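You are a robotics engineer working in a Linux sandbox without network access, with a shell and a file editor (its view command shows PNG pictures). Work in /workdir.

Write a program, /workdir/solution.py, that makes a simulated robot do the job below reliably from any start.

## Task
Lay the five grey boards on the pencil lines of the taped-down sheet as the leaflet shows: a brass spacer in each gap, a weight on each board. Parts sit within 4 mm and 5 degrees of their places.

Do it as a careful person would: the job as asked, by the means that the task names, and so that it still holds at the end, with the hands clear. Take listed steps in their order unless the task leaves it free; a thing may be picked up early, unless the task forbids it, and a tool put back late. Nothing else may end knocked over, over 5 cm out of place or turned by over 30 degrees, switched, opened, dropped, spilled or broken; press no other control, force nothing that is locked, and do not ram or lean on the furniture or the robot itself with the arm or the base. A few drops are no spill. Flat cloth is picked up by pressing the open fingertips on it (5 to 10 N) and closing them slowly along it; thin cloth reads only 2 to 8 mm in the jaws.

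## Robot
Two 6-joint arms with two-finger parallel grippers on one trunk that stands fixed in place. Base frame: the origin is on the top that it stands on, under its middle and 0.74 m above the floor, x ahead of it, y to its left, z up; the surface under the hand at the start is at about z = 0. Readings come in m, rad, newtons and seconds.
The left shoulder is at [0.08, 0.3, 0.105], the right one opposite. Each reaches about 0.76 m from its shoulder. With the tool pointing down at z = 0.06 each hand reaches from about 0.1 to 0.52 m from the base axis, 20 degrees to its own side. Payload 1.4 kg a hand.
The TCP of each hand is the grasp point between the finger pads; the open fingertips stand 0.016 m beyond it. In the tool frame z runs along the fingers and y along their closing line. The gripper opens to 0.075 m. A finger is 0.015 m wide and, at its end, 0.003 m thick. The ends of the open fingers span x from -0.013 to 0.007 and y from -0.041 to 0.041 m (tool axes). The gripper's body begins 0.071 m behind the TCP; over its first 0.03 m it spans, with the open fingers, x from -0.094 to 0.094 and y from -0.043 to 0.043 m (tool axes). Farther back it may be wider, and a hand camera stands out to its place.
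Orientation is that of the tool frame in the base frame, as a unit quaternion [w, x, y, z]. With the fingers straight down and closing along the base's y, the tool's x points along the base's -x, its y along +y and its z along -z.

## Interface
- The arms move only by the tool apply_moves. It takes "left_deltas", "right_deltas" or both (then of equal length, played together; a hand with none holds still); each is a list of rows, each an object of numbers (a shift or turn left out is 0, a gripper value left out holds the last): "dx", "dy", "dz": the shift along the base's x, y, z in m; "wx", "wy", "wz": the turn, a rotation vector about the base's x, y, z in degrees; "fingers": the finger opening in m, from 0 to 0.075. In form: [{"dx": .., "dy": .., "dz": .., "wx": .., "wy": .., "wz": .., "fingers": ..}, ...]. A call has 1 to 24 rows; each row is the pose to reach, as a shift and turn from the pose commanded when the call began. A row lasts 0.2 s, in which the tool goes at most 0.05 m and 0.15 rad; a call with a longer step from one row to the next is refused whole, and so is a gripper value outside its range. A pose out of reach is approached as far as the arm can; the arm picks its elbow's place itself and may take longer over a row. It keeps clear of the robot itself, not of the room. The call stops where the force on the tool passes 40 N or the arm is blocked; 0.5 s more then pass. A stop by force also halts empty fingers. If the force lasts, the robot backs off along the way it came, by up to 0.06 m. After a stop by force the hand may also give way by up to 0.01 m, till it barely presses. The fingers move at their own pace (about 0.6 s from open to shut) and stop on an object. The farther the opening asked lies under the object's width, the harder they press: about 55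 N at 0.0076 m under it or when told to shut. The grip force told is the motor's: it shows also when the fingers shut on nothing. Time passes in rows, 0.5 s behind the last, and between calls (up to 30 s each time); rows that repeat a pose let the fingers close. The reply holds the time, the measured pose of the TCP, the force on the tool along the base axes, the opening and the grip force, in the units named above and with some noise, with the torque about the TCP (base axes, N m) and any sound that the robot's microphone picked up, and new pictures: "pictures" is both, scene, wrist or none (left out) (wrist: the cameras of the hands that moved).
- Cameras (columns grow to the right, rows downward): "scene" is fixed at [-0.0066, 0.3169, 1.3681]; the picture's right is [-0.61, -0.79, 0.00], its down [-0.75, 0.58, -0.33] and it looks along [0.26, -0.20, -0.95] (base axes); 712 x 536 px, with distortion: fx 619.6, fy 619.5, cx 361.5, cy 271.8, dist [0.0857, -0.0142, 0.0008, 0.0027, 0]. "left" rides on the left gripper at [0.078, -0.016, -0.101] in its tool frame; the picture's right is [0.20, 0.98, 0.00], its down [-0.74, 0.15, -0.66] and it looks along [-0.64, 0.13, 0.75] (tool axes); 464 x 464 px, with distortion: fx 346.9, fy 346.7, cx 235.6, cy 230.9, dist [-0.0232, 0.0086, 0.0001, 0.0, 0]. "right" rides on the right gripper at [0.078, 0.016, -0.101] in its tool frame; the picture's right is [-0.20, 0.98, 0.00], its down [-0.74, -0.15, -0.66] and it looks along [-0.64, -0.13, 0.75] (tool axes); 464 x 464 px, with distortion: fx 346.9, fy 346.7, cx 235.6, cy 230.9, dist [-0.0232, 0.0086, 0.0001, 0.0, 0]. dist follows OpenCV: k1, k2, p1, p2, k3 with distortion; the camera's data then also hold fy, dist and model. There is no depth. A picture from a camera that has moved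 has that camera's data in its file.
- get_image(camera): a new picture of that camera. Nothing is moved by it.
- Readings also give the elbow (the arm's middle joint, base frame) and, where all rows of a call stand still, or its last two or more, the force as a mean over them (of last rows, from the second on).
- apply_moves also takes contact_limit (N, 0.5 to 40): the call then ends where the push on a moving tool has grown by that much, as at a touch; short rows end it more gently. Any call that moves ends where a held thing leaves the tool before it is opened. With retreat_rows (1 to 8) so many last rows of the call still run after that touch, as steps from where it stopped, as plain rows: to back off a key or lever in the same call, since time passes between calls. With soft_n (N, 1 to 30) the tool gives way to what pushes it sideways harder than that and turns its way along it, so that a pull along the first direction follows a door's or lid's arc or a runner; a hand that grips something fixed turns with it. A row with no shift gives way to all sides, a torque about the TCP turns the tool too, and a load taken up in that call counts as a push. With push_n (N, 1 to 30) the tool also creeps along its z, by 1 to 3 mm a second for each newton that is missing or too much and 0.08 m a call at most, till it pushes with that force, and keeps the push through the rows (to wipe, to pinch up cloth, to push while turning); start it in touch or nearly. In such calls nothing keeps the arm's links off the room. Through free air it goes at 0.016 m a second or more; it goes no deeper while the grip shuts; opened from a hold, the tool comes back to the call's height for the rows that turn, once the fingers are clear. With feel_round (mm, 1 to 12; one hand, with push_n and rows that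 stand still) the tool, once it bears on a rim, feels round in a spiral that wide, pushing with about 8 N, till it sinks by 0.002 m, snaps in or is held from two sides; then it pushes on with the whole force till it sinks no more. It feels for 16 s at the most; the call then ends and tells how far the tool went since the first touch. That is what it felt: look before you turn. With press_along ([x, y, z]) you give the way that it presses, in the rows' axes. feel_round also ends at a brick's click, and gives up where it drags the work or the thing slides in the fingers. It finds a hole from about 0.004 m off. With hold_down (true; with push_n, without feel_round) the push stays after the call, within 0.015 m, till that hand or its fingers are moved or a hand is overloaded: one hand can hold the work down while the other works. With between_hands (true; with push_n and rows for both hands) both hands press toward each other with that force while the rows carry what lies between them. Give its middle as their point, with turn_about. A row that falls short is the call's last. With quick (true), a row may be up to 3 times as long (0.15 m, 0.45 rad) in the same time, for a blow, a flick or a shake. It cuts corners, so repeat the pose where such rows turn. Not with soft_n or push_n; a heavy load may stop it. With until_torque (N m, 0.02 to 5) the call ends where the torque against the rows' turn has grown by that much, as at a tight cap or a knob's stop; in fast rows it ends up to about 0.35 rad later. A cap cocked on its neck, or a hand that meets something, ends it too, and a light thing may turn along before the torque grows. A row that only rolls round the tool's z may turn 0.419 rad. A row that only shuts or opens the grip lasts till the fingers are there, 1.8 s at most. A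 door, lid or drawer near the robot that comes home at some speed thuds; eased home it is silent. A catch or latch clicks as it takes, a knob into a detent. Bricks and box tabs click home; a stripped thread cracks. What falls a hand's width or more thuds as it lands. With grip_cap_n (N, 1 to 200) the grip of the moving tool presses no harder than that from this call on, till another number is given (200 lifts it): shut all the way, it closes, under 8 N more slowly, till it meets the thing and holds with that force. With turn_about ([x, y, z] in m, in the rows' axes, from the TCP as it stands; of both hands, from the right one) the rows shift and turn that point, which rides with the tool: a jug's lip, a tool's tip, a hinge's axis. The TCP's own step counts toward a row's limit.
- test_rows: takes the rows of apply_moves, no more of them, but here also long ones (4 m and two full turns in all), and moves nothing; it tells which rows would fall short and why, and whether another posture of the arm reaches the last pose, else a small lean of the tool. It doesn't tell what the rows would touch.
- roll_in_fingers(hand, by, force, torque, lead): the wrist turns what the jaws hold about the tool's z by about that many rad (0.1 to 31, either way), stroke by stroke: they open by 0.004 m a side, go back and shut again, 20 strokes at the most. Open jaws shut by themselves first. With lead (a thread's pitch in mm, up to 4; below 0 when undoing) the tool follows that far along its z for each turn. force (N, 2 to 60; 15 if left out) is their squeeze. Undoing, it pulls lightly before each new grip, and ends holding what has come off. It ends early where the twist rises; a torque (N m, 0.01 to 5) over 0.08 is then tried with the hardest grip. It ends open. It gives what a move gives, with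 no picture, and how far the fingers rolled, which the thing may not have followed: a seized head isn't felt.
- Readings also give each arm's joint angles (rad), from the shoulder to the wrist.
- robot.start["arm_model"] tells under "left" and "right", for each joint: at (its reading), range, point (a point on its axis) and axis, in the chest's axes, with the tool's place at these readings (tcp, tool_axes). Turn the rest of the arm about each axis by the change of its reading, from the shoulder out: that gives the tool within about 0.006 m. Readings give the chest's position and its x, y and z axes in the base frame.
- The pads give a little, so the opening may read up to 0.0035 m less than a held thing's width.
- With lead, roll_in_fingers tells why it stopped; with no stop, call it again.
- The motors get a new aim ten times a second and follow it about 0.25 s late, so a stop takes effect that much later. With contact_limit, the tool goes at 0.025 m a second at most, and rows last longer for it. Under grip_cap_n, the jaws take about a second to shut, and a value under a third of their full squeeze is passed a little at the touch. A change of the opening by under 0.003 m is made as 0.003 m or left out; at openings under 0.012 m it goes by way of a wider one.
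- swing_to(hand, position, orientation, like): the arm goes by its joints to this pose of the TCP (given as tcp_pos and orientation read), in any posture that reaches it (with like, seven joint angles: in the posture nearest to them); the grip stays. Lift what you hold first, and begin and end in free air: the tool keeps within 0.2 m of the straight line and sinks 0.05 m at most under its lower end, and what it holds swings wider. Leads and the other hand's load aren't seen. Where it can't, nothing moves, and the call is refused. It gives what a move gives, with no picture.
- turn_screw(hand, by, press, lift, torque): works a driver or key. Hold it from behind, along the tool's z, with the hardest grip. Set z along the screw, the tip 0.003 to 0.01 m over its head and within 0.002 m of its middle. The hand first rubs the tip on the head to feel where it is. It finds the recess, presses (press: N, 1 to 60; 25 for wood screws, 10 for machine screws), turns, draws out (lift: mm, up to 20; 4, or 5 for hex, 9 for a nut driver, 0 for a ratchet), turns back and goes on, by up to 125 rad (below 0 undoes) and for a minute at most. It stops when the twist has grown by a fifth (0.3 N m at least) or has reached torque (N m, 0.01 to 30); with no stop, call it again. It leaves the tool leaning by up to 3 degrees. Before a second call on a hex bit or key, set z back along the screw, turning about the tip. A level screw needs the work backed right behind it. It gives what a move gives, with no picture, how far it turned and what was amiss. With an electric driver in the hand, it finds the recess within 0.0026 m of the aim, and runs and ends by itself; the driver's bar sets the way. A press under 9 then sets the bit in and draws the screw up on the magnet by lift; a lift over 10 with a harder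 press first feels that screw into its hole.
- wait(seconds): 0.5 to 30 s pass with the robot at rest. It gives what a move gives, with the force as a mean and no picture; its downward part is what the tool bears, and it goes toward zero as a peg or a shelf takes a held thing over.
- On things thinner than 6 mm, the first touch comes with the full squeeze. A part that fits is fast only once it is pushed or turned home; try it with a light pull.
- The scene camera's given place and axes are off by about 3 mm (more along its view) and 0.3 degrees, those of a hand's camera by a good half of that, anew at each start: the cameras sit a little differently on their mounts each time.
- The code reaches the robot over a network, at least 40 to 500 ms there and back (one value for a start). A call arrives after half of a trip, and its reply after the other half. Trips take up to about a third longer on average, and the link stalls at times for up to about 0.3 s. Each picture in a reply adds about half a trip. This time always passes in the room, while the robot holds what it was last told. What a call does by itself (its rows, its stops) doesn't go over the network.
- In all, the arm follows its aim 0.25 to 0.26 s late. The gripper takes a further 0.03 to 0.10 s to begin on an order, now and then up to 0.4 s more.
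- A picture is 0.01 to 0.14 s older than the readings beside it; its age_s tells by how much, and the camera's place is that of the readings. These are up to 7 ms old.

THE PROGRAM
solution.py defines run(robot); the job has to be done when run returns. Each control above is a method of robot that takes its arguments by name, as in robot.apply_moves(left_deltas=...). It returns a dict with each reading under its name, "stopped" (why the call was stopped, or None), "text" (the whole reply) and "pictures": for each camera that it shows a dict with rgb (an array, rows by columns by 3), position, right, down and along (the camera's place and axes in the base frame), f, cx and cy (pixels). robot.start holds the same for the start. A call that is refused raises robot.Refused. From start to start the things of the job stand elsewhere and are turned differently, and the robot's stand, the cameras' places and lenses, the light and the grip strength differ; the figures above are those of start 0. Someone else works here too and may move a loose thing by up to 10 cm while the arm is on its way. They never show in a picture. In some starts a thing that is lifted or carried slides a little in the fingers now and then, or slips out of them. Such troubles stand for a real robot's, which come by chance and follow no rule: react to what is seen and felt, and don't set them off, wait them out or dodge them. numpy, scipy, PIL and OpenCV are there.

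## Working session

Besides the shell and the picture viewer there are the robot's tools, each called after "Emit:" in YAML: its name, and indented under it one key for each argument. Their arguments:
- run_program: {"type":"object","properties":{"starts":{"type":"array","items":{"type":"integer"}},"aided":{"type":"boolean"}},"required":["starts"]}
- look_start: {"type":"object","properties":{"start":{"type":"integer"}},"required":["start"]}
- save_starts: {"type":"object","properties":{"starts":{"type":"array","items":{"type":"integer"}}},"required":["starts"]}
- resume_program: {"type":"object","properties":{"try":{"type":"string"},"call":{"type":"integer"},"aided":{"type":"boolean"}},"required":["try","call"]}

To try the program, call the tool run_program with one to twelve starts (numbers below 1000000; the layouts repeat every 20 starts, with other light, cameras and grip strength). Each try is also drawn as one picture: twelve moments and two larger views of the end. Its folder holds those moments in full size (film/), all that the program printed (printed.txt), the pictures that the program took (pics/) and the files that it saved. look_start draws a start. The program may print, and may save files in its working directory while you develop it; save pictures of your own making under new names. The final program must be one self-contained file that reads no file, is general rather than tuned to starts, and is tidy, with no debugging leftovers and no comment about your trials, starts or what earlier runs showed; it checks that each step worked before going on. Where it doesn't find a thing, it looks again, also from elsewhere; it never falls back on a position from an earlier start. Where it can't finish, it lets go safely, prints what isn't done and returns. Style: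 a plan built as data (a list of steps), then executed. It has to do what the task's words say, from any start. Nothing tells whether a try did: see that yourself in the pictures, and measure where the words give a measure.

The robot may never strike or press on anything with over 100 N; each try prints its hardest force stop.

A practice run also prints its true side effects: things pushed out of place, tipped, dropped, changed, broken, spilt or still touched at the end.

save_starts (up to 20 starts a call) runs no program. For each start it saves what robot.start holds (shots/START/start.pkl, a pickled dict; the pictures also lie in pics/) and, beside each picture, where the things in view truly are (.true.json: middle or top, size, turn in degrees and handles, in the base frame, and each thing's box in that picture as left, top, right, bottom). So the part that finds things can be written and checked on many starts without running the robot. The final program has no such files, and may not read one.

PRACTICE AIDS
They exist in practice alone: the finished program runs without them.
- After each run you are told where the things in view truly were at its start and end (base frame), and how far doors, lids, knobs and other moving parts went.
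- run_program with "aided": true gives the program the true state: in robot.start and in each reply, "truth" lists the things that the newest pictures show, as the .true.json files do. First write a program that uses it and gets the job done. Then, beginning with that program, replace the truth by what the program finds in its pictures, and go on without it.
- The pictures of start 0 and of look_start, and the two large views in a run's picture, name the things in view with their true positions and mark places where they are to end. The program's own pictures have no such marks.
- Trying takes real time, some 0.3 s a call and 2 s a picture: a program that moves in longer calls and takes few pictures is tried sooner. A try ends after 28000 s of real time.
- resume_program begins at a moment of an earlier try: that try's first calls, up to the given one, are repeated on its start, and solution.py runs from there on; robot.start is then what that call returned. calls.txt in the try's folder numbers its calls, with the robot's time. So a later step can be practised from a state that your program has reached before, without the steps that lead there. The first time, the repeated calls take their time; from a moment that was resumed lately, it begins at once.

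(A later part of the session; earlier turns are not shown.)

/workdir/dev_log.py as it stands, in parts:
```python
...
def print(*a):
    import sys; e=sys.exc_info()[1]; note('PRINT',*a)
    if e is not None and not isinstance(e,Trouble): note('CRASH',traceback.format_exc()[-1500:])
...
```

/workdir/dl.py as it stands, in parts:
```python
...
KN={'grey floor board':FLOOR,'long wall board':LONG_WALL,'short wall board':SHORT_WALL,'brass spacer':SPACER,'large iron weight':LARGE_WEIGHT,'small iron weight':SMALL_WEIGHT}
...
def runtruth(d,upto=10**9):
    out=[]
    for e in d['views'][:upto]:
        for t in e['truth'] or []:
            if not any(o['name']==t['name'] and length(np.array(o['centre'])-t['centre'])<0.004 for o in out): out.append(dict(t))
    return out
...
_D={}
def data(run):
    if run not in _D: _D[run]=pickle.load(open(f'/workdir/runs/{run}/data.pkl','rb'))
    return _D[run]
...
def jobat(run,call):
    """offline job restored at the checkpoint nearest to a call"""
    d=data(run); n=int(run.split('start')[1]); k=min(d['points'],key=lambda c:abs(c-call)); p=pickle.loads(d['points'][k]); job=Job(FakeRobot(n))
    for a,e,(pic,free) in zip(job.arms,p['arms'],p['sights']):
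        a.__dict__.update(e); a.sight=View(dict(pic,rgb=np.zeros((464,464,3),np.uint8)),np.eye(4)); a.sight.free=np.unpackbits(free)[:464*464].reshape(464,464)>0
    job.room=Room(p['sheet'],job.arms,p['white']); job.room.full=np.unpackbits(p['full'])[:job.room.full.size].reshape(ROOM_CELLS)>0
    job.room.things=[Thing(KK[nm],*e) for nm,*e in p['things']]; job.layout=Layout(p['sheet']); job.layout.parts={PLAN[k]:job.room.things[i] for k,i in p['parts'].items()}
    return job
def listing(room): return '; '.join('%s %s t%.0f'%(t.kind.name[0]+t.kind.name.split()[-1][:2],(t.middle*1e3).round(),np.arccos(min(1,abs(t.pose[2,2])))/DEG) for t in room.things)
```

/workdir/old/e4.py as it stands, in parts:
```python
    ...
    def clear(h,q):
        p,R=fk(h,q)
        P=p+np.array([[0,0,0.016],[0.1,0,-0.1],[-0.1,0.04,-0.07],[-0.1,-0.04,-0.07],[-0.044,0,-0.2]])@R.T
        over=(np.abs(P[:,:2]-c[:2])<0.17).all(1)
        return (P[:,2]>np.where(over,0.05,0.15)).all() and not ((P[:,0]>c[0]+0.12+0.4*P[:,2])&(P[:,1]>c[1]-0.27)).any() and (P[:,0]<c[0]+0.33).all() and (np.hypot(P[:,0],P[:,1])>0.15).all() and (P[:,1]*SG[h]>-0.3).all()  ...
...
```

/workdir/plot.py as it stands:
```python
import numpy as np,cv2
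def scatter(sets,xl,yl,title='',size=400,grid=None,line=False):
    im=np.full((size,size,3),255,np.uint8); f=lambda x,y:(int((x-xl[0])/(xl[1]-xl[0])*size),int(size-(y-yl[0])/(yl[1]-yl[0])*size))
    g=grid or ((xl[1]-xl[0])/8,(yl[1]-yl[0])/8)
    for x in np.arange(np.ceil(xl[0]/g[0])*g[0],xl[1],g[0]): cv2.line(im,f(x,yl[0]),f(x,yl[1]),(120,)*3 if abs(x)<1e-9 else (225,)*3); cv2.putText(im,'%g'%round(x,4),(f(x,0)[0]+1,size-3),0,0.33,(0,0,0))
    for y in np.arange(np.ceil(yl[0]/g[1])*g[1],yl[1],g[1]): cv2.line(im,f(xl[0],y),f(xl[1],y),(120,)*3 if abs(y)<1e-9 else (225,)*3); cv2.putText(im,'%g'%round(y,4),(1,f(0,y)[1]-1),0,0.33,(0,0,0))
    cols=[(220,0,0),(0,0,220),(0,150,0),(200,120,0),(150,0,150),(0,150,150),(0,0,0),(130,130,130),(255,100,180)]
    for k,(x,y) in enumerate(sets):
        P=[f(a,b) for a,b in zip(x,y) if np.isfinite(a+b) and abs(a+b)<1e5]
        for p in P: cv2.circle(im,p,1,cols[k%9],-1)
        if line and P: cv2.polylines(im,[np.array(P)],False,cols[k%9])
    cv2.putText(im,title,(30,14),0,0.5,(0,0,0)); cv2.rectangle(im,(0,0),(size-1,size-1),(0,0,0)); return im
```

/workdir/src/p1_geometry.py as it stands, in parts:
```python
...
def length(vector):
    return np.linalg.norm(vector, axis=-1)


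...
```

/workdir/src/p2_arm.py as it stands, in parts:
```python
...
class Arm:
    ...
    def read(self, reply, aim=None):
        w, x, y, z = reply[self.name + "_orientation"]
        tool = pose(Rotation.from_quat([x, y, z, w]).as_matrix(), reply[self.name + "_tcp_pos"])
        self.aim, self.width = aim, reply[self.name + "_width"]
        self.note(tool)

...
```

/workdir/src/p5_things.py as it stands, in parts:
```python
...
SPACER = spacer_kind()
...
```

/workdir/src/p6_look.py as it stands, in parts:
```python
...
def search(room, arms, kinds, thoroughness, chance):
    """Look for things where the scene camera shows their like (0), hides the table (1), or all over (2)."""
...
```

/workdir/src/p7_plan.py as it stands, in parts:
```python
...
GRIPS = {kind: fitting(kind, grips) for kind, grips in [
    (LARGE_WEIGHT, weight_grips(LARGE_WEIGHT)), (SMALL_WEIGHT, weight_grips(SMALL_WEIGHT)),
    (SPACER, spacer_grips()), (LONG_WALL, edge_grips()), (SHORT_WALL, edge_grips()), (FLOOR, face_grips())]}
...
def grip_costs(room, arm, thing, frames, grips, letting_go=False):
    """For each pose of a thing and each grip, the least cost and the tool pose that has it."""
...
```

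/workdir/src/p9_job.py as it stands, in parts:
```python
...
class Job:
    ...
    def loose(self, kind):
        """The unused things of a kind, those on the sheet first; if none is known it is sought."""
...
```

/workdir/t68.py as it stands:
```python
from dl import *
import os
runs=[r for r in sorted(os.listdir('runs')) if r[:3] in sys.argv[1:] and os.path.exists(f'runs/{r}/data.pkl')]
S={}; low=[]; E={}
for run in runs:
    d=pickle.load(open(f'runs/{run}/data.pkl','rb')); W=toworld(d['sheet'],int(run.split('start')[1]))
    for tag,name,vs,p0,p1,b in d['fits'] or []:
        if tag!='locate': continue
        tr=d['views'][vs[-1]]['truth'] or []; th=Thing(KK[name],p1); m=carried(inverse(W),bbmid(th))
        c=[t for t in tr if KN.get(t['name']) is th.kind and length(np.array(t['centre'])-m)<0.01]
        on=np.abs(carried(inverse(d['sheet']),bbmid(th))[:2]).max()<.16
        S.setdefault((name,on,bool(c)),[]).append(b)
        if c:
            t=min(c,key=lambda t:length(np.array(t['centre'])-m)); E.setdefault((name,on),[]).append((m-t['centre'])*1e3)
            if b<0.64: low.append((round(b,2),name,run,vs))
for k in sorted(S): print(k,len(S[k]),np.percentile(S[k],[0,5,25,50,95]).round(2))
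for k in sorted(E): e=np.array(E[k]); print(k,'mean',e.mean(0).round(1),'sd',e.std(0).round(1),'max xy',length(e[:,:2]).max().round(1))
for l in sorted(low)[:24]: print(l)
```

Emit:
run_program:
  starts: [141,143,150,152,154,155,159,148,149,146,156,157]
  aided: true

```text
start 141: the program ran to its end; ended at 1541 s after 689 calls; force stops 0; side effects: none; picture: runs/024_start141/film.png
truly, at the start (base frame, m): grey floor board middle [0.515, -0.2, 0.061], turned 0.0 degrees; long wall board middle [0.471, 0.483, 0.021], turned -89.0 degrees; long wall board middle [0.472, 0.41, 0.021], turned -90.0 degrees; short wall board middle [0.324, 0.492, 0.021], turned -88.0 degrees; short wall board middle [0.32, 0.401, 0.021], turned -73.0 degrees; brass spacer middle [0.644, -0.084, 0.012], turned 133.0 degrees; brass spacer middle [0.233, -0.162, 0.012], turned 80.0 degrees; brass spacer middle [0.351, -0.05, 0.021], turned -109.0 degrees; brass spacer middle [0.201, -0.232, 0.012], turned 51.0 degrees; large iron weight middle [0.168, -0.078, 0.022], turned -25.0 degrees; small iron weight middle [0.589, -0.249, 0.022], turned 68.0 degrees; small iron weight middle [0.325, -0.279, 0.022], turned -2.0 degrees; small iron weight middle [0.184, 0.05, 0.022], turned -151.0 degrees; small iron weight middle [0.421, -0.224, 0.022], turned 63.0 degrees; six-sided bottom board middle [0.33, -0.375, 0.059], turned -180.0 degrees; pressing pad middle [0.465, -0.375, 0.015], turned -90.0 degrees
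truly, at the end (base frame, m): grey floor board middle [0.374, 0.16, 0.013], turned -90.0 degrees; long wall board middle [0.376, 0.072, 0.013], turned -90.0 degrees; long wall board middle [0.376, 0.247, 0.013], turned -90.0 degrees; short wall board middle [0.276, 0.161, 0.013], turned 180.0 degrees; short wall board middle [0.471, 0.16, 0.013], turned -1.0 degrees; brass spacer middle [0.306, 0.161, 0.024], turned 180.0 degrees; brass spacer middle [0.376, 0.217, 0.024], turned 90.0 degrees; brass spacer middle [0.442, 0.162, 0.024], turned -180.0 degrees; brass spacer middle [0.375, 0.101, 0.024], turned 90.0 degrees; large iron weight middle [0.375, 0.16, 0.036], turned -21.0 degrees; small iron weight middle [0.277, 0.16, 0.036], turned 119.0 degrees; small iron weight middle [0.374, 0.071, 0.036], turned 118.0 degrees; small iron weight middle [0.474, 0.16, 0.036], turned -174.0 degrees; small iron weight middle [0.377, 0.25, 0.036], turned 57.0 degrees; small wall board middle [0.31, -0.515, 0.029], turned -90.0 degrees; six-sided bottom board middle [0.33, -0.375, 0.059], turned -180.0 degrees

start 143: the program ran to its end; ended at 1465 s after 627 calls; force stops 0; side effects: none; picture: runs/024_start143/film.png
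truly, at the start (base frame, m): grey floor board middle [0.515, -0.2, 0.061], turned 0.0 degrees; long wall board middle [0.472, 0.49, 0.021], turned -88.0 degrees; long wall board middle [0.472, 0.4, 0.021], turned -92.0 degrees; short wall board middle [0.314, 0.492, 0.021], turned -85.0 degrees; short wall board middle [0.313, 0.405, 0.021], turned -87.0 degrees; brass spacer middle [0.147, -0.164, 0.012], turned 87.0 degrees; brass spacer middle [0.367, -0.034, 0.013], turned -141.0 degrees; brass spacer middle [0.266, -0.148, 0.019], turned 103.0 degrees; brass spacer middle [0.625, -0.176, 0.012], turned 168.0 degrees; large iron weight middle [0.529, -0.09, 0.022], turned -96.0 degrees; small iron weight middle [0.457, -0.061, 0.022], turned 68.0 degrees; small iron weight middle [0.399, -0.266, 0.022], turned -40.0 degrees; small iron weight middle [0.189, -0.11, 0.022], turned -151.0 degrees; small iron weight middle [0.437, -0.118, 0.022], turned 15.0 degrees; six-sided bottom board middle [0.33, -0.375, 0.059], turned -180.0 degrees; pressing pad middle [0.465, -0.375, 0.015], turned -90.0 degrees
truly, at the end (base frame, m): grey floor board middle [0.376, 0.16, 0.013], turned -91.0 degrees; long wall board middle [0.375, 0.072, 0.013], turned -90.0 degrees; long wall board middle [0.375, 0.247, 0.013], turned -90.0 degrees; short wall board middle [0.277, 0.161, 0.013], turned 180.0 degrees; short wall board middle [0.473, 0.16, 0.013], turned 0.0 degrees; brass spacer middle [0.376, 0.1, 0.024], turned 89.0 degrees; brass spacer middle [0.373, 0.219, 0.024], turned -91.0 degrees; brass spacer middle [0.444, 0.159, 0.024], turned -1.0 degrees; brass spacer middle [0.306, 0.159, 0.024], turned 178.0 degrees; large iron weight middle [0.374, 0.16, 0.036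], turned -64.0 degrees; small iron weight middle [0.375, 0.247, 0.036], turned 65.0 degrees; small iron weight middle [0.375, 0.071, 0.036], turned -1.0 degrees; small iron weight middle [0.473, 0.159, 0.036], turned -153.0 degrees; small iron weight middle [0.276, 0.162, 0.036], turned 37.0 degrees; small wall board middle [0.31, -0.515, 0.029], turned -90.0 degrees; six-sided bottom board middle [0.33, -0.375, 0.059], turned -180.0 degrees

start 150: the program ran to its end; ended at 1277 s after 520 calls; force stops 0; side effects: none; picture: runs/024_start150/film.png
truly, at the start (base frame, m): grey floor board middle [0.515, -0.35, 0.061], turned 0.0 degrees; long wall board middle [0.472, 0.34, 0.021], turned -88.0 degrees; long wall board middle [0.47, 0.248, 0.021], turned -96.0 degrees; short wall board middle [0.326, 0.336, 0.021], turned -85.0 degrees; short wall board middle [0.322, 0.248, 0.021], turned -80.0 degrees; brass spacer middle [0.336, -0.166, 0.009], turned 104.0 degrees; brass spacer middle [0.169, -0.114, 0.012], turned 42.0 degrees; brass spacer middle [0.391, -0.428, 0.012], turned -71.0 degrees; brass spacer middle [0.189, -0.375, 0.012], turned -126.0 degrees; large iron weight middle [0.586, -0.241, 0.022], turned 57.0 degrees; small iron weight middle [0.683, -0.296, 0.022], turned -47.0 degrees; small iron weight middle [0.555, -0.43, 0.022], turned 170.0 degrees; small iron weight middle [0.463, -0.172, 0.022], turned -140.0 degrees; small iron weight middle [0.442, -0.23, 0.022], turned -124.0 degrees; six-sided bottom board middle [0.33, -0.525, 0.059], turned -180.0 degrees; pressing pad middle [0.465, -0.525, 0.015], turned -90.0 degrees
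truly, at the end (base frame, m): grey floor board middle [0.374, 0.01, 0.013], turned -90.0 degrees; long wall board middle [0.375, 0.098, 0.013], turned -90.0 degrees; long wall board middle [0.375, -0.077, 0.013], turned -90.0 degrees; short wall board middle [0.472, 0.01, 0.013], turned 180.0 degrees; short wall board middle [0.277, 0.01, 0.013], turned -180.0 degrees; brass spacer middle [0.443, 0.012, 0.024], turned 0.0 degrees; brass spacer middle [0.375, 0.07, 0.024], turned -90.0 degrees; brass spacer middle [0.373, -0.048, 0.024], turned -90.0 degrees; large iron weight middle [0.375, 0.01, 0.036], turned 56.0 degrees; small iron weight middle [0.683, -0.296, 0.022], turned -47.0 degrees; small iron weight middle [0.555, -0.43, 0.022], turned 170.0 degrees; small iron weight middle [0.463, -0.172, 0.022], turned -140.0 degrees; small iron weight middle [0.442, -0.23, 0.022], turned -124.0 degrees; six-sided bottom board middle [0.33, -0.525, 0.059], turned -180.0 degrees; small wall board middle [0.31, -0.665, 0.029], turned -90.0 degrees; small wall board middle [0.346, -0.665, 0.029], turned -90.0 degrees

start 152: the program ran to its end; ended at 1193 s after 529 calls; force stops 0; side effects: none; picture: runs/024_start152/film.png
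truly, at the start (base frame, m): grey floor board middle [0.515, -0.3, 0.061], turned 0.0 degrees; long wall board middle [0.471, 0.383, 0.021], turned -84.0 degrees; long wall board middle [0.472, 0.3, 0.021], turned -92.0 degrees; short wall board middle [0.322, 0.39, 0.021], turned -91.0 degrees; short wall board middle [0.33, 0.306, 0.021], turned -83.0 degrees; brass spacer middle [0.337, -0.143, 0.021], turned -22.0 degrees; brass spacer middle [0.315, -0.212, 0.019], turned -90.0 degrees; brass spacer middle [0.338, -0.286, 0.021], turned 37.0 degrees; brass spacer middle [0.186, -0.287, 0.012], turned 18.0 degrees; large iron weight middle [0.444, -0.193, 0.022], turned 10.0 degrees; small iron weight middle [0.447, -0.393, 0.022], turned 177.0 degrees; small iron weight middle [0.622, -0.289, 0.022], turned -141.0 degrees; small iron weight middle [0.426, -0.309, 0.022], turned -118.0 degrees; small iron weight middle [0.292, -0.372, 0.022], turned 30.0 degrees; six-sided bottom board middle [0.33, -0.475, 0.059], turned -180.0 degrees; pressing pad middle [0.465, -0.475, 0.015], turned -90.0 degrees
truly, at the end (base frame, m): grey floor board middle [0.374, 0.061, 0.013], turned -90.0 degrees; long wall board middle [0.374, -0.027, 0.013], turned -90.0 degrees; long wall board middle [0.374, 0.149, 0.013], turned -90.0 degrees; short wall board middle [0.277, 0.061, 0.013], turned -180.0 degrees; short wall board middle [0.472, 0.06, 0.013], turned -180.0 degrees; brass spacer middle [0.442, 0.06, 0.024], turned 1.0 degrees; brass spacer middle [0.375, 0.002, 0.024], turned -89.0 degrees; brass spacer middle [0.375, 0.118, 0.024], turned 90.0 degrees; brass spacer middle [0.305, 0.061, 0.024], turned -179.0 degrees; large iron weight middle [0.375,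 0.058, 0.036], turned 29.0 degrees; small iron weight middle [0.475, 0.061, 0.036], turned -144.0 degrees; small iron weight middle [0.276, 0.061, 0.036], turned -119.0 degrees; small iron weight middle [0.376, 0.151, 0.036], turned -45.0 degrees; small iron weight middle [0.376, -0.03, 0.036], turned 34.0 degrees; six-sided bottom board middle [0.33, -0.475, 0.059], turned -180.0 degrees; small wall board middle [0.31, -0.615, 0.029], turned -90.0 degrees

start 154: the program ran to its end; ended at 1410 s after 580 calls; force stops 0; side effects: none; picture: runs/024_start154/film.png
truly, at the start (base frame, m): grey floor board middle [0.515, -0.2, 0.061], turned 0.0 degrees; long wall board middle [0.472, 0.49, 0.021], turned -88.0 degrees; long wall board middle [0.472, 0.4, 0.021], turned -92.0 degrees; short wall board middle [0.329, 0.485, 0.021], turned -90.0 degrees; short wall board middle [0.322, 0.4, 0.021], turned -87.0 degrees; brass spacer middle [0.313, -0.017, 0.02], turned 113.0 degrees; brass spacer middle [0.374, -0.093, 0.014], turned -163.0 degrees; brass spacer middle [0.624, -0.101, 0.012], turned -118.0 degrees; brass spacer middle [0.421, -0.235, 0.012], turned 109.0 degrees; large iron weight middle [0.214, -0.106, 0.022], turned -170.0 degrees; small iron weight middle [0.431, -0.043, 0.022], turned 153.0 degrees; small iron weight middle [0.427, -0.167, 0.022], turned 73.0 degrees; small iron weight middle [0.495, -0.057, 0.022], turned 57.0 degrees; small iron weight middle [0.561, -0.283, 0.022], turned 160.0 degrees; six-sided bottom board middle [0.33, -0.375, 0.059], turned -180.0 degrees; pressing pad middle [0.465, -0.375, 0.015], turned -90.0 degrees
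truly, at the end (base frame, m): grey floor board middle [0.376, 0.161, 0.013], turned -90.0 degrees; long wall board middle [0.375, 0.073, 0.013], turned -90.0 degrees; long wall board middle [0.375, 0.249, 0.013], turned -90.0 degrees; short wall board middle [0.278, 0.16, 0.013], turned 180.0 degrees; short wall board middle [0.472, 0.16, 0.013], turned 0.0 degrees; brass spacer middle [0.444, 0.159, 0.024], turned 0.0 degrees; brass spacer middle [0.375, 0.219, 0.024], turned -90.0 degrees; brass spacer middle [0.307, 0.162, 0.024], turned -179.0 degrees; brass spacer middle [0.375, 0.102, 0.024], turned 90.0 degrees; large iron weight middle [0.376, 0.16, 0.036], turned -163.0 degrees; small iron weight middle [0.476, 0.161, 0.036], turned -166.0 degrees; small iron weight middle [0.377, 0.073, 0.036], turned 85.0 degrees; small iron weight middle [0.375, 0.248, 0.036], turned 58.0 degrees; small iron weight middle [0.275, 0.161, 0.036], turned -149.0 degrees; small wall board middle [0.31, -0.515, 0.029], turned -90.0 degrees; six-sided bottom board middle [0.33, -0.375, 0.059], turned -180.0 degrees

start 155: the program ran to its end; ended at 1301 s after 603 calls; force stops 0; side effects: none; picture: runs/024_start155/film.png
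truly, at the start (base frame, m): grey floor board middle [0.515, -0.3, 0.061], turned 0.0 degrees; long wall board middle [0.472, 0.392, 0.021], turned -93.0 degrees; long wall board middle [0.467, 0.299, 0.021], turned -87.0 degrees; short wall board middle [0.327, 0.388, 0.021], turned -87.0 degrees; short wall board middle [0.319, 0.308, 0.021], turned -82.0 degrees; brass spacer middle [0.442, -0.329, 0.012], turned 59.0 degrees; brass spacer middle [0.559, -0.432, 0.012], turned 7.0 degrees; brass spacer middle [0.247, -0.202, 0.017], turned 80.0 degrees; brass spacer middle [0.404, -0.155, 0.012], turned 63.0 degrees; large iron weight middle [0.14, -0.19, 0.022], turned -177.0 degrees; small iron weight middle [0.317, -0.12, 0.022], turned 30.0 degrees; small iron weight middle [0.409, -0.235, 0.022], turned -120.0 degrees; small iron weight middle [0.566, -0.183, 0.022], turned 123.0 degrees; small iron weight middle [0.495, -0.124, 0.022], turned 11.0 degrees; six-sided bottom board middle [0.33, -0.475, 0.059], turned -180.0 degrees; pressing pad middle [0.465, -0.475, 0.015], turned -90.0 degrees
truly, at the end (base frame, m): grey floor board middle [0.376, 0.061, 0.013], turned -90.0 degrees; long wall board middle [0.375, 0.148, 0.013], turned -90.0 degrees; long wall board middle [0.375, -0.028, 0.013], turned -90.0 degrees; short wall board middle [0.278, 0.061, 0.013], turned 180.0 degrees; short wall board middle [0.472, 0.059, 0.013], turned -180.0 degrees; brass spacer middle [0.444, 0.06, 0.024], turned -179.0 degrees; brass spacer middle [0.307, 0.059, 0.024], turned -1.0 degrees; brass spacer middle [0.374, 0.002, 0.024], turned 90.0 degrees; brass spacer middle [0.376, 0.119, 0.024], turned 90.0 degrees; large iron weight middle [0.373, 0.061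, 0.036], turned -128.0 degrees; small iron weight middle [0.473, 0.059, 0.036], turned 63.0 degrees; small iron weight middle [0.376, -0.03, 0.036], turned -116.0 degrees; small iron weight middle [0.276, 0.061, 0.036], turned 130.0 degrees; small iron weight middle [0.376, 0.151, 0.036], turned 22.0 degrees; six-sided bottom board middle [0.33, -0.475, 0.059], turned -180.0 degrees; small wall board middle [0.31, -0.615, 0.029], turned -90.0 degrees

start 159: the program ran to its end; ended at 1698 s after 672 calls; force stops 0; side effects: none; picture: runs/024_start159/film.png
truly, at the start (base frame, m): grey floor board middle [0.515, -0.1, 0.061], turned 0.0 degrees; long wall board middle [0.472, 0.59, 0.021], turned -88.0 degrees; long wall board middle [0.465, 0.505, 0.021], turned -96.0 degrees; short wall board middle [0.322, 0.59, 0.021], turned -92.0 degrees; short wall board middle [0.32, 0.497, 0.021], turned -84.0 degrees; brass spacer middle [0.507, 0.033, 0.012], turned 45.0 degrees; brass spacer middle [0.172, -0.074, 0.012], turned -13.0 degrees; brass spacer middle [0.315, -0.058, 0.019], turned -90.0 degrees; brass spacer middle [0.395, -0.142, 0.012], turned -1.0 degrees; large iron weight middle [0.415, 0.02, 0.022], turned -139.0 degrees; small iron weight middle [0.446, -0.062, 0.022], turned -137.0 degrees; small iron weight middle [0.552, -0.179, 0.022], turned -128.0 degrees; small iron weight middle [0.386, -0.062, 0.022], turned 152.0 degrees; small iron weight middle [0.457, -0.166, 0.022], turned -32.0 degrees; six-sided bottom board middle [0.33, -0.275, 0.059], turned -180.0 degrees; pressing pad middle [0.465, -0.275, 0.015], turned -90.0 degrees
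truly, at the end (base frame, m): grey floor board middle [0.375, 0.261, 0.013], turned -90.0 degrees; long wall board middle [0.375, 0.348, 0.013], turned -90.0 degrees; long wall board middle [0.375, 0.172, 0.013], turned -90.0 degrees; short wall board middle [0.474, 0.26, 0.013], turned 0.0 degrees; short wall board middle [0.276, 0.262, 0.013], turned 180.0 degrees; brass spacer middle [0.307, 0.259, 0.024], turned 0.0 degrees; brass spacer middle [0.444, 0.26, 0.024], turned 0.0 degrees; brass spacer middle [0.376, 0.318, 0.024], turned -90.0 degrees; brass spacer middle [0.375, 0.2, 0.024], turned 90.0 degrees; large iron weight middle [0.375, 0.259, 0.036], turned -141.0 degrees; small iron weight middle [0.375, 0.349, 0.036], turned -132.0 degrees; small iron weight middle [0.278, 0.262, 0.036], turned -69.0 degrees; small iron weight middle [0.476, 0.259, 0.036], turned 164.0 degrees; small iron weight middle [0.375, 0.171, 0.037], turned 36.0 degrees; small wall board middle [0.31, -0.415, 0.029], turned -90.0 degrees; small wall board middle [0.346, -0.415, 0.029], turned -90.0 degrees

start 148: the program ran to its end; ended at 1454 s after 624 calls; force stops 0; side effects: none; picture: runs/024_start148/film.png
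truly, at the start (base frame, m): grey floor board middle [0.515, -0.3, 0.061], turned 0.0 degrees; long wall board middle [0.469, 0.385, 0.021], turned -91.0 degrees; long wall board middle [0.464, 0.305, 0.021], turned -84.0 degrees; short wall board middle [0.324, 0.382, 0.021], turned -91.0 degrees; short wall board middle [0.322, 0.3, 0.021], turned -87.0 degrees; brass spacer middle [0.453, -0.248, 0.012], turned 1.0 degrees; brass spacer middle [0.385, -0.15, 0.009], turned 180.0 degrees; brass spacer middle [0.09, -0.112, 0.012], turned 112.0 degrees; brass spacer middle [0.236, -0.398, 0.012], turned -111.0 degrees; large iron weight middle [0.61, -0.344, 0.022], turned 112.0 degrees; small iron weight middle [0.467, -0.38, 0.022], turned -154.0 degrees; small iron weight middle [0.115, -0.174, 0.022], turned -150.0 degrees; small iron weight middle [0.444, -0.139, 0.022], turned 179.0 degrees; small iron weight middle [0.398, -0.262, 0.022], turned -9.0 degrees; six-sided bottom board middle [0.33, -0.475, 0.059], turned -180.0 degrees; small wall board middle [0.31, -0.615, 0.029], turned -90.0 degrees
truly, at the end (base frame, m): grey floor board middle [0.374, 0.06, 0.013], turned -90.0 degrees; long wall board middle [0.375, -0.027, 0.013], turned -90.0 degrees; long wall board middle [0.374, 0.148, 0.013], turned -90.0 degrees; short wall board middle [0.277, 0.058, 0.013], turned -180.0 degrees; short wall board middle [0.472, 0.06, 0.013], turned -180.0 degrees; brass spacer middle [0.376, 0.12, 0.024], turned 90.0 degrees; brass spacer middle [0.306, 0.059, 0.024], turned 0.0 degrees; brass spacer middle [0.444, 0.06, 0.024], turned -180.0 degrees; brass spacer middle [0.375, 0.002, 0.024], turned 90.0 degrees; large iron weight middle [0.375,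 0.061, 0.036], turned 145.0 degrees; small iron weight middle [0.275, 0.061, 0.036], turned -111.0 degrees; small iron weight middle [0.475, 0.058, 0.036], turned -104.0 degrees; small iron weight middle [0.377, 0.15, 0.036], turned -158.0 degrees; small iron weight middle [0.376, -0.03, 0.036], turned -2.0 degrees; six-sided bottom board middle [0.33, -0.475, 0.059], turned -180.0 degrees; small wall board middle [0.31, -0.615, 0.029], turned -90.0 degrees

start 149: the program ran to its end; ended at 1290 s after 589 calls; force stops 0; side effects: none; picture: runs/024_start149/film.png
truly, at the start (base frame, m): grey floor board middle [0.515, -0.3, 0.061], turned 0.0 degrees; long wall board middle [0.471, 0.385, 0.021], turned -90.0 degrees; long wall board middle [0.465, 0.306, 0.021], turned -85.0 degrees; short wall board middle [0.318, 0.394, 0.021], turned -83.0 degrees; short wall board middle [0.327, 0.309, 0.021], turned -90.0 degrees; brass spacer middle [0.661, -0.183, 0.012], turned 162.0 degrees; brass spacer middle [0.206, -0.272, 0.012], turned 49.0 degrees; brass spacer middle [0.349, -0.358, 0.017], turned -162.0 degrees; large iron weight middle [0.403, -0.184, 0.022], turned 11.0 degrees; small iron weight middle [0.148, -0.132, 0.022], turned 82.0 degrees; small iron weight middle [0.453, -0.257, 0.022], turned -52.0 degrees; small iron weight middle [0.13, -0.348, 0.022], turned 21.0 degrees; six-sided bottom board middle [0.33, -0.475, 0.059], turned -180.0 degrees; pressing pad middle [0.465, -0.475, 0.015], turned -90.0 degrees; leaflet middle [0.644, 0.09, 0.133], turned -90.0 degrees; small wall board middle [0.382, -0.615, 0.029], turned -90.0 degrees
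truly, at the end (base frame, m): grey floor board middle [0.375, 0.059, 0.013], turned -91.0 degrees; long wall board middle [0.375, 0.148, 0.013], turned -90.0 degrees; long wall board middle [0.375, -0.029, 0.013], turned -90.0 degrees; short wall board middle [0.277, 0.059, 0.013], turned -180.0 degrees; short wall board middle [0.474, 0.06, 0.013], turned -180.0 degrees; brass spacer middle [0.373, 0.12, 0.024], turned -90.0 degrees; brass spacer middle [0.307, 0.062, 0.024], turned 180.0 degrees; brass spacer middle [0.375, 0.001, 0.024], turned 90.0 degrees; brass spacer middle [0.444, 0.062, 0.024], turned 0.0 degrees; large iron weight middle [0.373, 0.06, 0.036], turned 23.0 degrees; small iron weight middle [0.375, -0.121, 0.022], turned 153.0 degrees; small iron weight middle [0.453, -0.257, 0.022], turned -52.0 degrees; small iron weight middle [0.13, -0.348, 0.022], turned 21.0 degrees; six-sided bottom board middle [0.33, -0.475, 0.059], turned -180.0 degrees; small wall board middle [0.31, -0.615, 0.029], turned -90.0 degrees; small wall board middle [0.346, -0.615, 0.029], turned -90.0 degrees

start 146: the program ran to its end; ended at 1320 s after 569 calls; force stops 0; side effects: none; picture: runs/024_start146/film.png
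truly, at the start (base frame, m): grey floor board middle [0.365, -0.2, 0.061], turned 0.0 degrees; long wall board middle [0.322, 0.49, 0.021], turned -88.0 degrees; long wall board middle [0.322, 0.4, 0.021], turned -92.0 degrees; short wall board middle [0.172, 0.49, 0.021], turned -91.0 degrees; short wall board middle [0.167, 0.406, 0.021], turned -83.0 degrees; brass spacer middle [0.258, -0.115, 0.012], turned 83.0 degrees; brass spacer middle [0.302, -0.195, 0.012], turned 178.0 degrees; brass spacer middle [-0.03, -0.193, 0.012], turned -155.0 degrees; brass spacer middle [0.417, -0.3, 0.012], turned 19.0 degrees; large iron weight middle [0.522, -0.161, 0.022], turned 145.0 degrees; small iron weight middle [0.485, -0.067, 0.022], turned -138.0 degrees; small iron weight middle [0.303, -0.271, 0.022], turned 32.0 degrees; small iron weight middle [0.276, -0.032, 0.022], turned 95.0 degrees; small iron weight middle [0.396, -0.101, 0.022], turned -77.0 degrees; leaflet middle [0.501, 0.193, 0.133], turned -90.0 degrees; pressing pad middle [0.315, -0.375, 0.015], turned -90.0 degrees
truly, at the end (base frame, m): grey floor board middle [0.225, 0.16, 0.013], turned -90.0 degrees; long wall board middle [0.224, 0.073, 0.013], turned -90.0 degrees; long wall board middle [0.225, 0.248, 0.013], turned -90.0 degrees; short wall board middle [0.323, 0.161, 0.013], turned -180.0 degrees; short wall board middle [0.128, 0.159, 0.013], turned 180.0 degrees; brass spacer middle [0.224, 0.219, 0.024], turned -91.0 degrees; brass spacer middle [0.226, 0.102, 0.024], turned 91.0 degrees; brass spacer middle [0.158, 0.16, 0.024], turned 0.0 degrees; brass spacer middle [0.294, 0.161, 0.024], turned -180.0 degrees; large iron weight middle [0.225, 0.158, 0.036], turned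 153.0 degrees; small iron weight middle [0.125, 0.16, 0.036], turned -113.0 degrees; small iron weight middle [0.225, 0.07, 0.036], turned 46.0 degrees; small iron weight middle [0.324, 0.16, 0.036], turned 57.0 degrees; small iron weight middle [0.225, 0.25, 0.036], turned -100.0 degrees; small wall board middle [0.16, -0.515, 0.029], turned -90.0 degrees; six-sided bottom board middle [0.18, -0.375, 0.059], turned -180.0 degrees

start 156: the program ran to its end; ended at 1362 s after 624 calls; force stops 0; side effects: none; picture: runs/024_start156/film.png
truly, at the start (base frame, m): grey floor board middle [0.418, -0.25, 0.061], turned 0.0 degrees; long wall board middle [0.366, 0.438, 0.021], turned -86.0 degrees; long wall board middle [0.369, 0.352, 0.021], turned -87.0 degrees; short wall board middle [0.218, 0.448, 0.021], turned -93.0 degrees; short wall board middle [0.215, 0.353, 0.021], turned -85.0 degrees; brass spacer middle [0.183, -0.096, 0.021], turned 101.0 degrees; brass spacer middle [0.213, -0.219, 0.021], turned -173.0 degrees; brass spacer middle [0.238, -0.314, 0.012], turned 97.0 degrees; brass spacer middle [0.019, -0.148, 0.012], turned 149.0 degrees; large iron weight middle [0.302, -0.125, 0.022], turned 180.0 degrees; small iron weight middle [0.335, -0.195, 0.022], turned -92.0 degrees; small iron weight middle [0.538, -0.162, 0.022], turned -123.0 degrees; small iron weight middle [0.375, -0.133, 0.022], turned 14.0 degrees; small iron weight middle [0.333, -0.283, 0.022], turned -13.0 degrees; pressing pad middle [0.365, -0.425, 0.015], turned -90.0 degrees; six-sided bottom board middle [0.23, -0.425, 0.059], turned -180.0 degrees
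truly, at the end (base frame, m): grey floor board middle [0.276, 0.11, 0.013], turned -90.0 degrees; long wall board middle [0.274, 0.022, 0.013], turned -90.0 degrees; long wall board middle [0.275, 0.199, 0.013], turned -90.0 degrees; short wall board middle [0.373, 0.11, 0.013], turned 180.0 degrees; short wall board middle [0.177, 0.11, 0.013], turned 179.0 degrees; brass spacer middle [0.344, 0.108, 0.024], turned 0.0 degrees; brass spacer middle [0.276, 0.169, 0.024], turned -90.0 degrees; brass spacer middle [0.206, 0.11, 0.024], turned -179.0 degrees; brass spacer middle [0.274, 0.052, 0.024], turned 90.0 degrees; large iron weight middle [0.275, 0.112, 0.036], turned -179.0 degrees; small iron weight middle [0.275, 0.201, 0.036], turned -89.0 degrees; small iron weight middle [0.177, 0.111, 0.036], turned -72.0 degrees; small iron weight middle [0.375, 0.111, 0.036], turned 40.0 degrees; small iron weight middle [0.274, 0.02, 0.036], turned -11.0 degrees; six-sided bottom board middle [0.23, -0.425, 0.059], turned -180.0 degrees; small wall board middle [0.21, -0.565, 0.029], turned -90.0 degrees

start 157: the program ran to its end; ended at 1675 s after 683 calls; force stops 0; side effects: none; picture: runs/024_start157/film.png
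truly, at the start (base frame, m): grey floor board middle [0.415, -0.15, 0.061], turned 0.0 degrees; long wall board middle [0.372, 0.54, 0.021], turned -88.0 degrees; long wall board middle [0.372, 0.45, 0.021], turned -92.0 degrees; short wall board middle [0.222, 0.54, 0.021], turned -91.0 degrees; short wall board middle [0.22, 0.457, 0.021], turned -87.0 degrees; brass spacer middle [0.493, -0.032, 0.012], turned -153.0 degrees; brass spacer middle [0.338, -0.023, 0.012], turned -113.0 degrees; brass spacer middle [0.086, -0.108, 0.012], turned 99.0 degrees; brass spacer middle [0.348, -0.157, 0.012], turned 91.0 degrees; large iron weight middle [0.497, -0.23, 0.022], turned -23.0 degrees; small iron weight middle [0.574, -0.056, 0.022], turned -178.0 degrees; small iron weight middle [0.265, -0.249, 0.022], turned 105.0 degrees; small iron weight middle [0.297, -0.088, 0.022], turned 91.0 degrees; small iron weight middle [0.04, 0.12, 0.022], turned -23.0 degrees; pressing pad middle [0.365, -0.325, 0.015], turned -90.0 degrees; leaflet middle [0.544, 0.24, 0.133], turned -90.0 degrees
truly, at the end (base frame, m): grey floor board middle [0.273, 0.21, 0.013], turned -90.0 degrees; long wall board middle [0.275, 0.124, 0.013], turned -90.0 degrees; long wall board middle [0.275, 0.298, 0.013], turned -90.0 degrees; short wall board middle [0.177, 0.209, 0.013], turned -180.0 degrees; short wall board middle [0.372, 0.21, 0.013], turned 180.0 degrees; brass spacer middle [0.206, 0.21, 0.024], turned -180.0 degrees; brass spacer middle [0.341, 0.208, 0.024], turned 180.0 degrees; brass spacer middle [0.277, 0.269, 0.024], turned 90.0 degrees; brass spacer middle [0.274, 0.152, 0.024], turned -90.0 degrees; large iron weight middle [0.275, 0.211, 0.036], turned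 23.0 degrees; small iron weight middle [0.176, 0.212, 0.036], turned -105.0 degrees; small iron weight middle [0.275, 0.121, 0.036], turned 155.0 degrees; small iron weight middle [0.373, 0.21, 0.036], turned 59.0 degrees; small iron weight middle [0.276, 0.298, 0.036], turned -44.0 degrees; small wall board middle [0.21, -0.465, 0.029], turned -90.0 degrees; small wall board middle [0.246, -0.465, 0.029], turned -90.0 degrees
```

```bash
cd /workdir; for r in 141 143 150 152 154 155 159 148 149 146 156 157; do echo "== $r: $(python3 ev.py 024_start$r | grep -o '![^!<]*\|<[0-9]* [A-Z]*[^>]\{0,70\}' | sed 's/ stock.*//; s/ l[0-9]*(.*//' | cut -c1-70 | tr '\n' ';')"; done; python3 ev.py 024_start150 330 | cut -c1-250
```

```text
== 141: !PRINT All steps are done. END 204 views;
== 143: !PRINT All steps are done. END 193 views;
== 150: !no way was found to move a spacer;!no way was found to move a spacer;!no way was found to move a spacer;!no way was found to move a spacer;!no way was found to move a spacer;!no way was found to move a spacer;!no way was found to move a spacer;!no way was found to move a spacer ;!too many tries to lay spacer (near). ;!lay spacer (near), review the spacers, lay small weight (far), lay sm;
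== 152: !PRINT All steps are done. END 166 views;
== 154: !PRINT All steps are done. END 174 views;
== 155: <116 STOP stopped in row 8 (right hand): the held thing left the tool;;!the right arm stopped short (stopped in row 8 (right hand): the held ;!the small weight is not where it was thought to be;!PRINT All steps are done. END 187 views;
== 159: <243 STOP stopped in row 6 (left hand): the held thing left the tool; ;!the left arm stopped short (stopped in row 6 (left hand): the held th;!PRINT All steps are done. END 213 views;
== 148: <207 STOP stopped in row 4 (left hand): the held thing left the tool; ;!the left arm stopped short (stopped in row 4 (left hand): the held th;!the spacer is not where it was thought to be;!PRINT All steps are done. END 188 views;
== 149: !too many tries to lay short wall (far). ;!lay short wall (far), review the boards, review the spacers, lay smal;
== 146: <173 STOP stopped in row 3 (right hand): the held thing left the tool;;!the right arm stopped short (stopped in row 3 (right hand): the held ;!PRINT All steps are done. END 160 views;
== 156: !the fingers did not get hold of the spacer;!the fingers did not get hold of the spacer;<433 TEXT None right hand out of reach, approached as far as the arm c;!the right arm stopped short (out of reach);<449 TEXT None right hand out of reach, approached as far as the arm c;!the right arm stopped short (out of reach);!PRINT All steps are done. END 190 views;
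== 157: !the spacer is not where it was thought to be;!PRINT All steps are done. END 210 views;
 p105(.54,0mm,0°) p106(.80,0mm,0°) put l107(.86,1mm,1°) => 0.36 [0.6 -0.7 0.4] [0.7 0.4 -0.3]
341 REVIEW stock14 flagged
351 spF: Lc4t18w12 l113(.91,3mm,1°) w11.3 p115(.85,1mm,1°) p116(.85,1mm,1°) put l117(.91,2mm,1°) => 0.51 [-1.8 0.1 -0.2] [-0.2 -0.6 0.7]
376 spL: Rc4t28w12 l119(.86,1mm,1°) w11.3 p121(.84,1mm,1°) p122(.84,0mm,0°) put l123(.92,1mm,0°) => 0.71 [0.8 1.2 -0.1] [0.1 0.1 0.2]
400 spR: Rc9t18w26 l125(.85,3mm,2°) w25.4 p127(.72,1mm,3°) p128(.83,2mm,1°) put l129(.87,2mm,5°) => 0.64 [1.3 0.3 1.1] [5.1 -0.9 0.4]
421 spN: !no way was found to move a spacer stock14 l135(.91,1mm,2°) => 0.40 [1.1 0.4 0.5] [2.9 -1.4 0.2]
436 spN: !no way was found to move a spacer stock14
447 spN: !no way was found to move a spacer stock14
455 spN: !no way was found to move a spacer stock14 l149(.89,0mm,3°) => 0.64 [1.2 0.3 0.7] [5.1 -0.2 0.4]
467 spN: !no way was found to move a spacer stock14 l155(.84,0mm,7°) => 0.30 [1.1 0.0 0.9] [-1.6 -0.9 0.3]
482 spN: Lc72t46w26> l157(.57,2mm,6°) w74.9
489 spN: !no way was found to move a spacer stock14 l163(.91,1mm,4°) => 0.26 [0.7 0.4 0.0] [2.0 -0.7 0.3]
508 spN: !no way was found to move a spacer stock14
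519 spN: !no way was found to move a spacer !too many tries to lay spacer (near). !lay spacer (near), review the spacers, lay small weight (far), lay sma END 168 views
```

```bash
cd /workdir && python3 ev.py 024_start149 430 | cut -c1-250; python3 t68.py 024 | grep "True_) mean"; python3 t74.py 024
```

```text
 put l131(.90,2mm,2°) => 0.54 [-1.1 1.7 -0.3] [1.7 0.5 0.2]
434 spR: Rc6t9w12 l133(.93,1mm,1°) w11.5 p135(.76,1mm,0°) p136(.79,0mm,1°) put l137(.89,1mm,1°) => 0.33 [-0.4 -0.6 -0.2] [-0.0 -0.6 0.3]
458 spN: Rc68t42w26 l139(.68,2mm,3°) w25.3 p141(.13,1mm,1°) p141(.68,2mm,2°) p141(.57,2mm,3°) p141(.68,3mm,0°) p141(.59,3mm,3°) p141(.69,2mm,2°) p141(.58,5mm,6°) p141(.61,1mm,0°) p142(.68,1mm,0°) put l143(.92,3mm,3°) => 0.56 [2.2 -0.8 -0.9] [2.6 0.2 
482 REVIEW stock14 flagged 7 l150(.83,1mm,0°) => 0.96 [-0.9 1.6 -0.2] [0.4 -0.3 0.2]
498 shwaF: l152(.91,1mm,0°) pushL[-100]t4 l154(.78,1mm,1°) => 0.96 [-0.9 1.6 0.0] [0.1 0.2 0.5]
518 shwaF: l156(.66,2mm,1°) pushL[-100]t0 l158(.87,1mm,1°) => 0.98 [-0.5 1.7 -0.2] [-0.5 0.6 0.5]
539 shwaF: l160(.90,1mm,0°) pushL[-100]t4 l162(.79,1mm,0°) => 0.93 [-0.8 1.5 0.1] [0.1 0.3 0.3]
555 shwaF: l164(.61,2mm,1°) pushL[-100]t7 l166(.89,0mm,1°) => 0.97 [-0.1 1.7 -0.3] [-0.5 0.4 0.3]
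572 shwaF: l168(.74,1mm,0°) pushL[010]t20 !too many tries to lay short wall (far). !lay short wall (far), review the boards, review the spacers, lay small END 170 views
('floor board', np.True_) mean [0.2 0.  0.2] sd [0.4 0.4 0.3] max xy 1.5
('large weight', np.True_) mean [0.3 0.1 0.2] sd [0.3 0.3 0.1] max xy 0.7
('long wall', np.True_) mean [0.2 0.1 0.2] sd [0.5 0.4 0.2] max xy 1.5
('short wall', np.True_) mean [ 0.2 -0.1  0.1] sd [0.4 0.5 0.3] max xy 1.6
('small weight', np.True_) mean [0.2 0.1 0. ] sd [0.3 0.4 0.2] max xy 1.1
('spacer', np.True_) mean [ 0.5  0.2 -0.3] sd [0.6 0.5 0.6] max xy 3.5
                fbom    lwem    lwar    lwal    swaf    swan    sspf    sspl    sspr    sspn    swef    swel    swer    swen
024_start141 1.0/0.8 0.0/0.4 2.2/2.3 1.4/1.1 0.0/0.7 3.2/3.2 2.2/1.9 1.4/1.7 1.0/1.7 1.4/1.0 0.0/0.6 2.2/2.6 1.0/0.6 1.0/1.2
024_start143 1.0/1.3 1.0/1.3 2.0/2.0 1.0/2.1 2.0/2.6 2.2/2.2 1.4/1.8 2.2/2.4 2.2/2.3 1.4/1.1 1.4/0.7 2.0/1.2 0.0/0.7 2.0/2.2
024_start146 0.0/1.2 2.0/2.1 1.4/1.3 2.0/1.9 2.2/2.9 1.4/1.0 1.4/0.6 1.4/1.0 1.0/1.2 1.0/0.5 0.0/0.6 1.0/1.9 1.0/0.2 1.0/1.2
024_start148 1.0/1.4 1.0/1.2 1.0/1.0 2.2/2.2 1.0/1.0 2.8/2.1 1.0/0.7 2.2/2.7 0.0/1.2 1.4/0.8 2.2/2.0 2.2/2.4 1.4/1.0 1.4/1.2
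024_start152 1.4/1.1 2.0/1.7 1.4/1.5 3.2/2.8 1.0/1.3 2.2/2.2 1.0/0.8 0.0/1.1 0.0/0.0 2.2/2.6 1.4/1.9 2.2/1.8 1.4/1.7 1.0/1.5
024_start154 1.4/1.3 1.0/0.4 1.0/1.9 3.0/2.8 1.0/1.8 1.0/0.9 1.4/1.2 1.0/2.3 0.0/0.4 2.0/2.3 2.2/1.9 1.0/1.0 2.8/2.8 1.4/1.5
024_start155 1.4/1.5 2.2/1.7 2.0/2.2 2.0/1.0 1.4/2.0 1.4/1.1 1.0/0.6 1.4/1.0 1.0/0.5 1.0/1.7 1.4/0.8 2.2/2.8 1.4/1.9 1.0/1.0
024_start156 1.0/1.2 2.0/1.6 2.2/1.9 3.0/2.8 2.0/2.5 2.0/2.4 2.2/2.0 1.4/1.4 1.0/0.9 1.0/1.1 1.4/1.3 2.0/1.6 1.4/1.3 1.4/1.6
024_start157 2.0/1.6 1.0/1.1 0.0/0.6 2.0/2.2 1.0/1.2 2.2/1.5 2.8/2.2 2.2/2.0 1.0/1.0 1.0/0.7 1.0/0.8 1.4/1.5 0.0/0.4 2.0/2.1
024_start159 1.0/0.6 1.0/0.5 2.0/2.5 2.0/2.0 3.0/2.9 3.6/3.1 1.0/1.0 1.0/1.0 2.0/2.5 1.0/1.6 2.2/2.4 0.0/0.6 0.0/1.4 2.8/2.8
  mean along    -0.1    -0.2     0.2    -0.1     0.0     0.2     0.3     0.4     0.1    -0.0     0.2     0.7    -0.3     1.1
    sd along     1.0     0.7     0.6     0.5     0.4     1.2     1.2     1.1     0.7     1.0     1.0     0.8     0.9     0.7
    mean out     0.4     0.0     1.4     2.1     1.4     1.9     0.3     0.7     0.5     0.6     0.4     0.5     0.3    -0.1
      sd out     0.5     1.3     0.7     0.7     0.8     0.7     1.1     0.8     0.8     0.8     1.1     1.4     0.9     0.9
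```

```bash
cd /workdir && python3 ev.py 024_start149 0 434 | cut -c1-220 | tail -9; cat > t79.py <<'E'
from dl import *
d=data('024_start149'); last=None
for i,e in enumerate(d['views']):
    c=[(t['name'][:5],t['centre'],t['yaw']) for t in e['truth'] or [] if length(np.array(t['centre'])[:2]-[.458,.06])<.02 and t['name'] in KN]
    if c and c!=last and (len(c)>=len(last or [])): print(i,e['call'],c); last=c
job=jobat('024_start150',421); room=job.room; print(listing(room)); th=job.loose(SPACER)[0]; print(th.pose); G=GRIPS[SPACER]
print([(t['centre'],t['tilt'],t['yaw']) for t in runtruth(data('024_start150'),60) if t['name']=='brass spacer'])
for arm in job.arms:
    c,t=grip_costs(room,arm,th,[th.pose],G); print(arm.name,[(i,int(x)) for i,x in enumerate(c[0]) if x<1e5])
E
python3 t79.py
```

```text
275 shwaF: l92(.72,1mm,1°) pushL[-100]t0 l94(.92,0mm,1°) => 0.86 [-0.3 1.3 -0.2] [-0.4 0.5 0.3]
293 shwaF: l96(.82,0mm,1°) pushL[010]t20 l98(.83,2mm,0°) => 0.95 [0.2 1.6 -0.4] [-0.0 0.3 0.3]
308 shwaF: l100(.76,1mm,1°) pushL[010]t20 l102(.78,1mm,0°) => 0.73 [-1.2 0.5 -0.2] [0.0 -0.2 -0.0]
325 shwaN: Lc11t10w50 l104(.94,2mm,0°) w49.3 p106(.51,1mm,0°) p107(.62,0mm,0°) put l108(.79,1mm,0°) => 0.31 [-0.9 -0.6 0.1] [0.3 0.0 0.1]
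346 REVIEW stock14 flagged
357 spF: Rc4t35w12 l115(.78,1mm,0°) w11.5 p117(.75,1mm,2°) p118(.77,0mm,1°) put l119(.90,3mm,1°) => 0.83 [-2.5 0.6 0.4] [0.7 0.5 0.9]
383 spF: Lc6t43w12 l121(.82,1mm,0°) w11.4 p123(.71,0mm,1°) p124(.73,1mm,1°) put l125(.90,2mm,1°) => 0.65 [-2.0 0.2 -0.5] [1.0 0.3 0.4]
406 spL: Rc8t36w12 l127(.86,2mm,1°) w11.5 p129(.71,1mm,0°) p130(.77,1mm,0°) put l131(.90,2mm,2°) => 0.54 [-1.1 1.7 -0.3] [1.7 0.5 0.2]
434 spR: Rc6t9w12
88 265 [('short', [0.474, 0.062, 0.052], -180.0)]
89 267 [('short', [0.474, 0.06, 0.025], 180.0)]
90 273 [('short', [0.474, 0.06, 0.013], -180.0)]
102 323 [('short', [0.473, 0.061, 0.013], -180.0)]
117 369 [('short', [0.473, 0.061, 0.013], -180.0), ('brass', [0.446, 0.057, 0.06], 0.0)]
118 374 [('short', [0.473, 0.061, 0.013], -180.0), ('brass', [0.443, 0.061, 0.033], 0.0)]
119 380 [('short', [0.473, 0.06, 0.013], -180.0), ('brass', [0.444, 0.062, 0.024], 0.0)]
123 396 [('short', [0.475, 0.061, 0.013], -180.0), ('brass', [0.445, 0.061, 0.059], 0.0)]
124 398 [('short', [0.475, 0.061, 0.013], -180.0), ('brass', [0.443, 0.062, 0.036], -1.0)]
125 404 [('short', [0.475, 0.061, 0.013], -180.0), ('brass', [0.445, 0.062, 0.024], 0.0)]
166 570 [('short', [0.475, 0.06, 0.013], -180.0), ('brass', [0.444, 0.062, 0.024], 0.0)]
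swe [ 459. -182.   14.] t0; swe [ 439. -239.   13.] t0; swe [ 680. -305.   14.] t1; lwe [371.   1.  27.] t0; swe [ 554. -440.   13.] t0; ssp [370. -57.  19.] t5; ssp [440.   3.  18.] t1; ssp [372.  62.  18.] t0; ssp [ 334. -179.   10.] t79; lwa [371. -85.  13.] t2; lwa [372.  89.  13.] t1; swa [274.   2.  14.] t1; swa [469.   2.  13.] t0; fbo [371.   2.  13.] t0
[[-0.97  0.03 -0.22  0.34]
 [-0.21  0.21  0.95 -0.18]
 [ 0.07  0.98 -0.2   0.01]
 [ 0.    0.    0.    1.  ]]
[([0.336, -0.166, 0.009], 105, 104.0), ([0.169, -0.114, 0.012], 0, 42.0), ([0.391, -0.428, 0.012], 0, -71.0), ([0.189, -0.375, 0.012], 0, -126.0)]
left []
right []
```

```bash
cd /workdir && cat > t80.py <<'E'
from dl import *
import os,dl,re
runs=[r for r in sorted(os.listdir('runs')) if r[:3] in sys.argv[1:] and os.path.exists(f'runs/{r}/data.pkl')]
A=[]
for run in runs:
    d=data(run); L=open(f'runs/{run}/events.txt').read().split('\n'); F={f[2][0]:f for f in d['fits'] if f[0]=='locate'}
    for i,l in enumerate(L):
        if ' pushed ' in l and 'fit locate' in L[i-1] and 'fit locate' in L[i+1]:
            a,b=(F[int(re.search(r'\[(\d+)',x)[1])] for x in (L[i-1],L[i+1])); out=np.array([float(v) for v in re.search(r'\[(.*?)\]',l)[1].split()]); ahead=-b[3][:3,:3]@out
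            A.append((run[9:],a[1][:5],l.split()[3][0],int(re.search(r'tilt (\d+)',l)[1]),(b[3]-a[4])[:3,3]@ahead*1e3,(b[4]-b[3])[:3,3]@ahead*1e3,ahead[:2].round().astype(int)))
    dl._D.clear()
for t in sorted(set(a[3] for a in A)):
    B=np.array([a[4:6] for a in A if a[3]==t]); print('tilt',t,len(B),'way',B[:,0].mean().round(1),'over',B[:,1].mean().round(2),B[:,1].std().round(2))
for k in sorted(set((a[1],tuple(a[6])) for a in A)):
    B=np.array([a[4:6] for a in A if (a[1],tuple(a[6]))==k]); print(k[0],np.array(k[1]),len(B),'way',B[:,0].mean().round(1),'over',B[:,1].mean().round(2),B[:,1].std().round(2))
B=np.array([a[4:6] for a in A]); cv2.imwrite('v/a.png',scatter([B.T,([0,4],[0,-4])],(-2,12),(-4,4),'way/overshoot',500)[...,::-1]); print(np.percentile(B[:,1],[2,10,25,50,75,90,98]).round(1))
E
python3 t80.py 019 021 023 024
```

```text
Traceback (most recent call last):
  File "/workdir/t80.py", line 6, in <module>
    d=data(run); L=open(f'runs/{run}/events.txt').read().split('\n'); F={f[2][0]:f for f in d['fits'] if f[0]=='locate'}
                                                                                            ~^^^^^^^^
TypeError: 'NoneType' object is not iterable
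```

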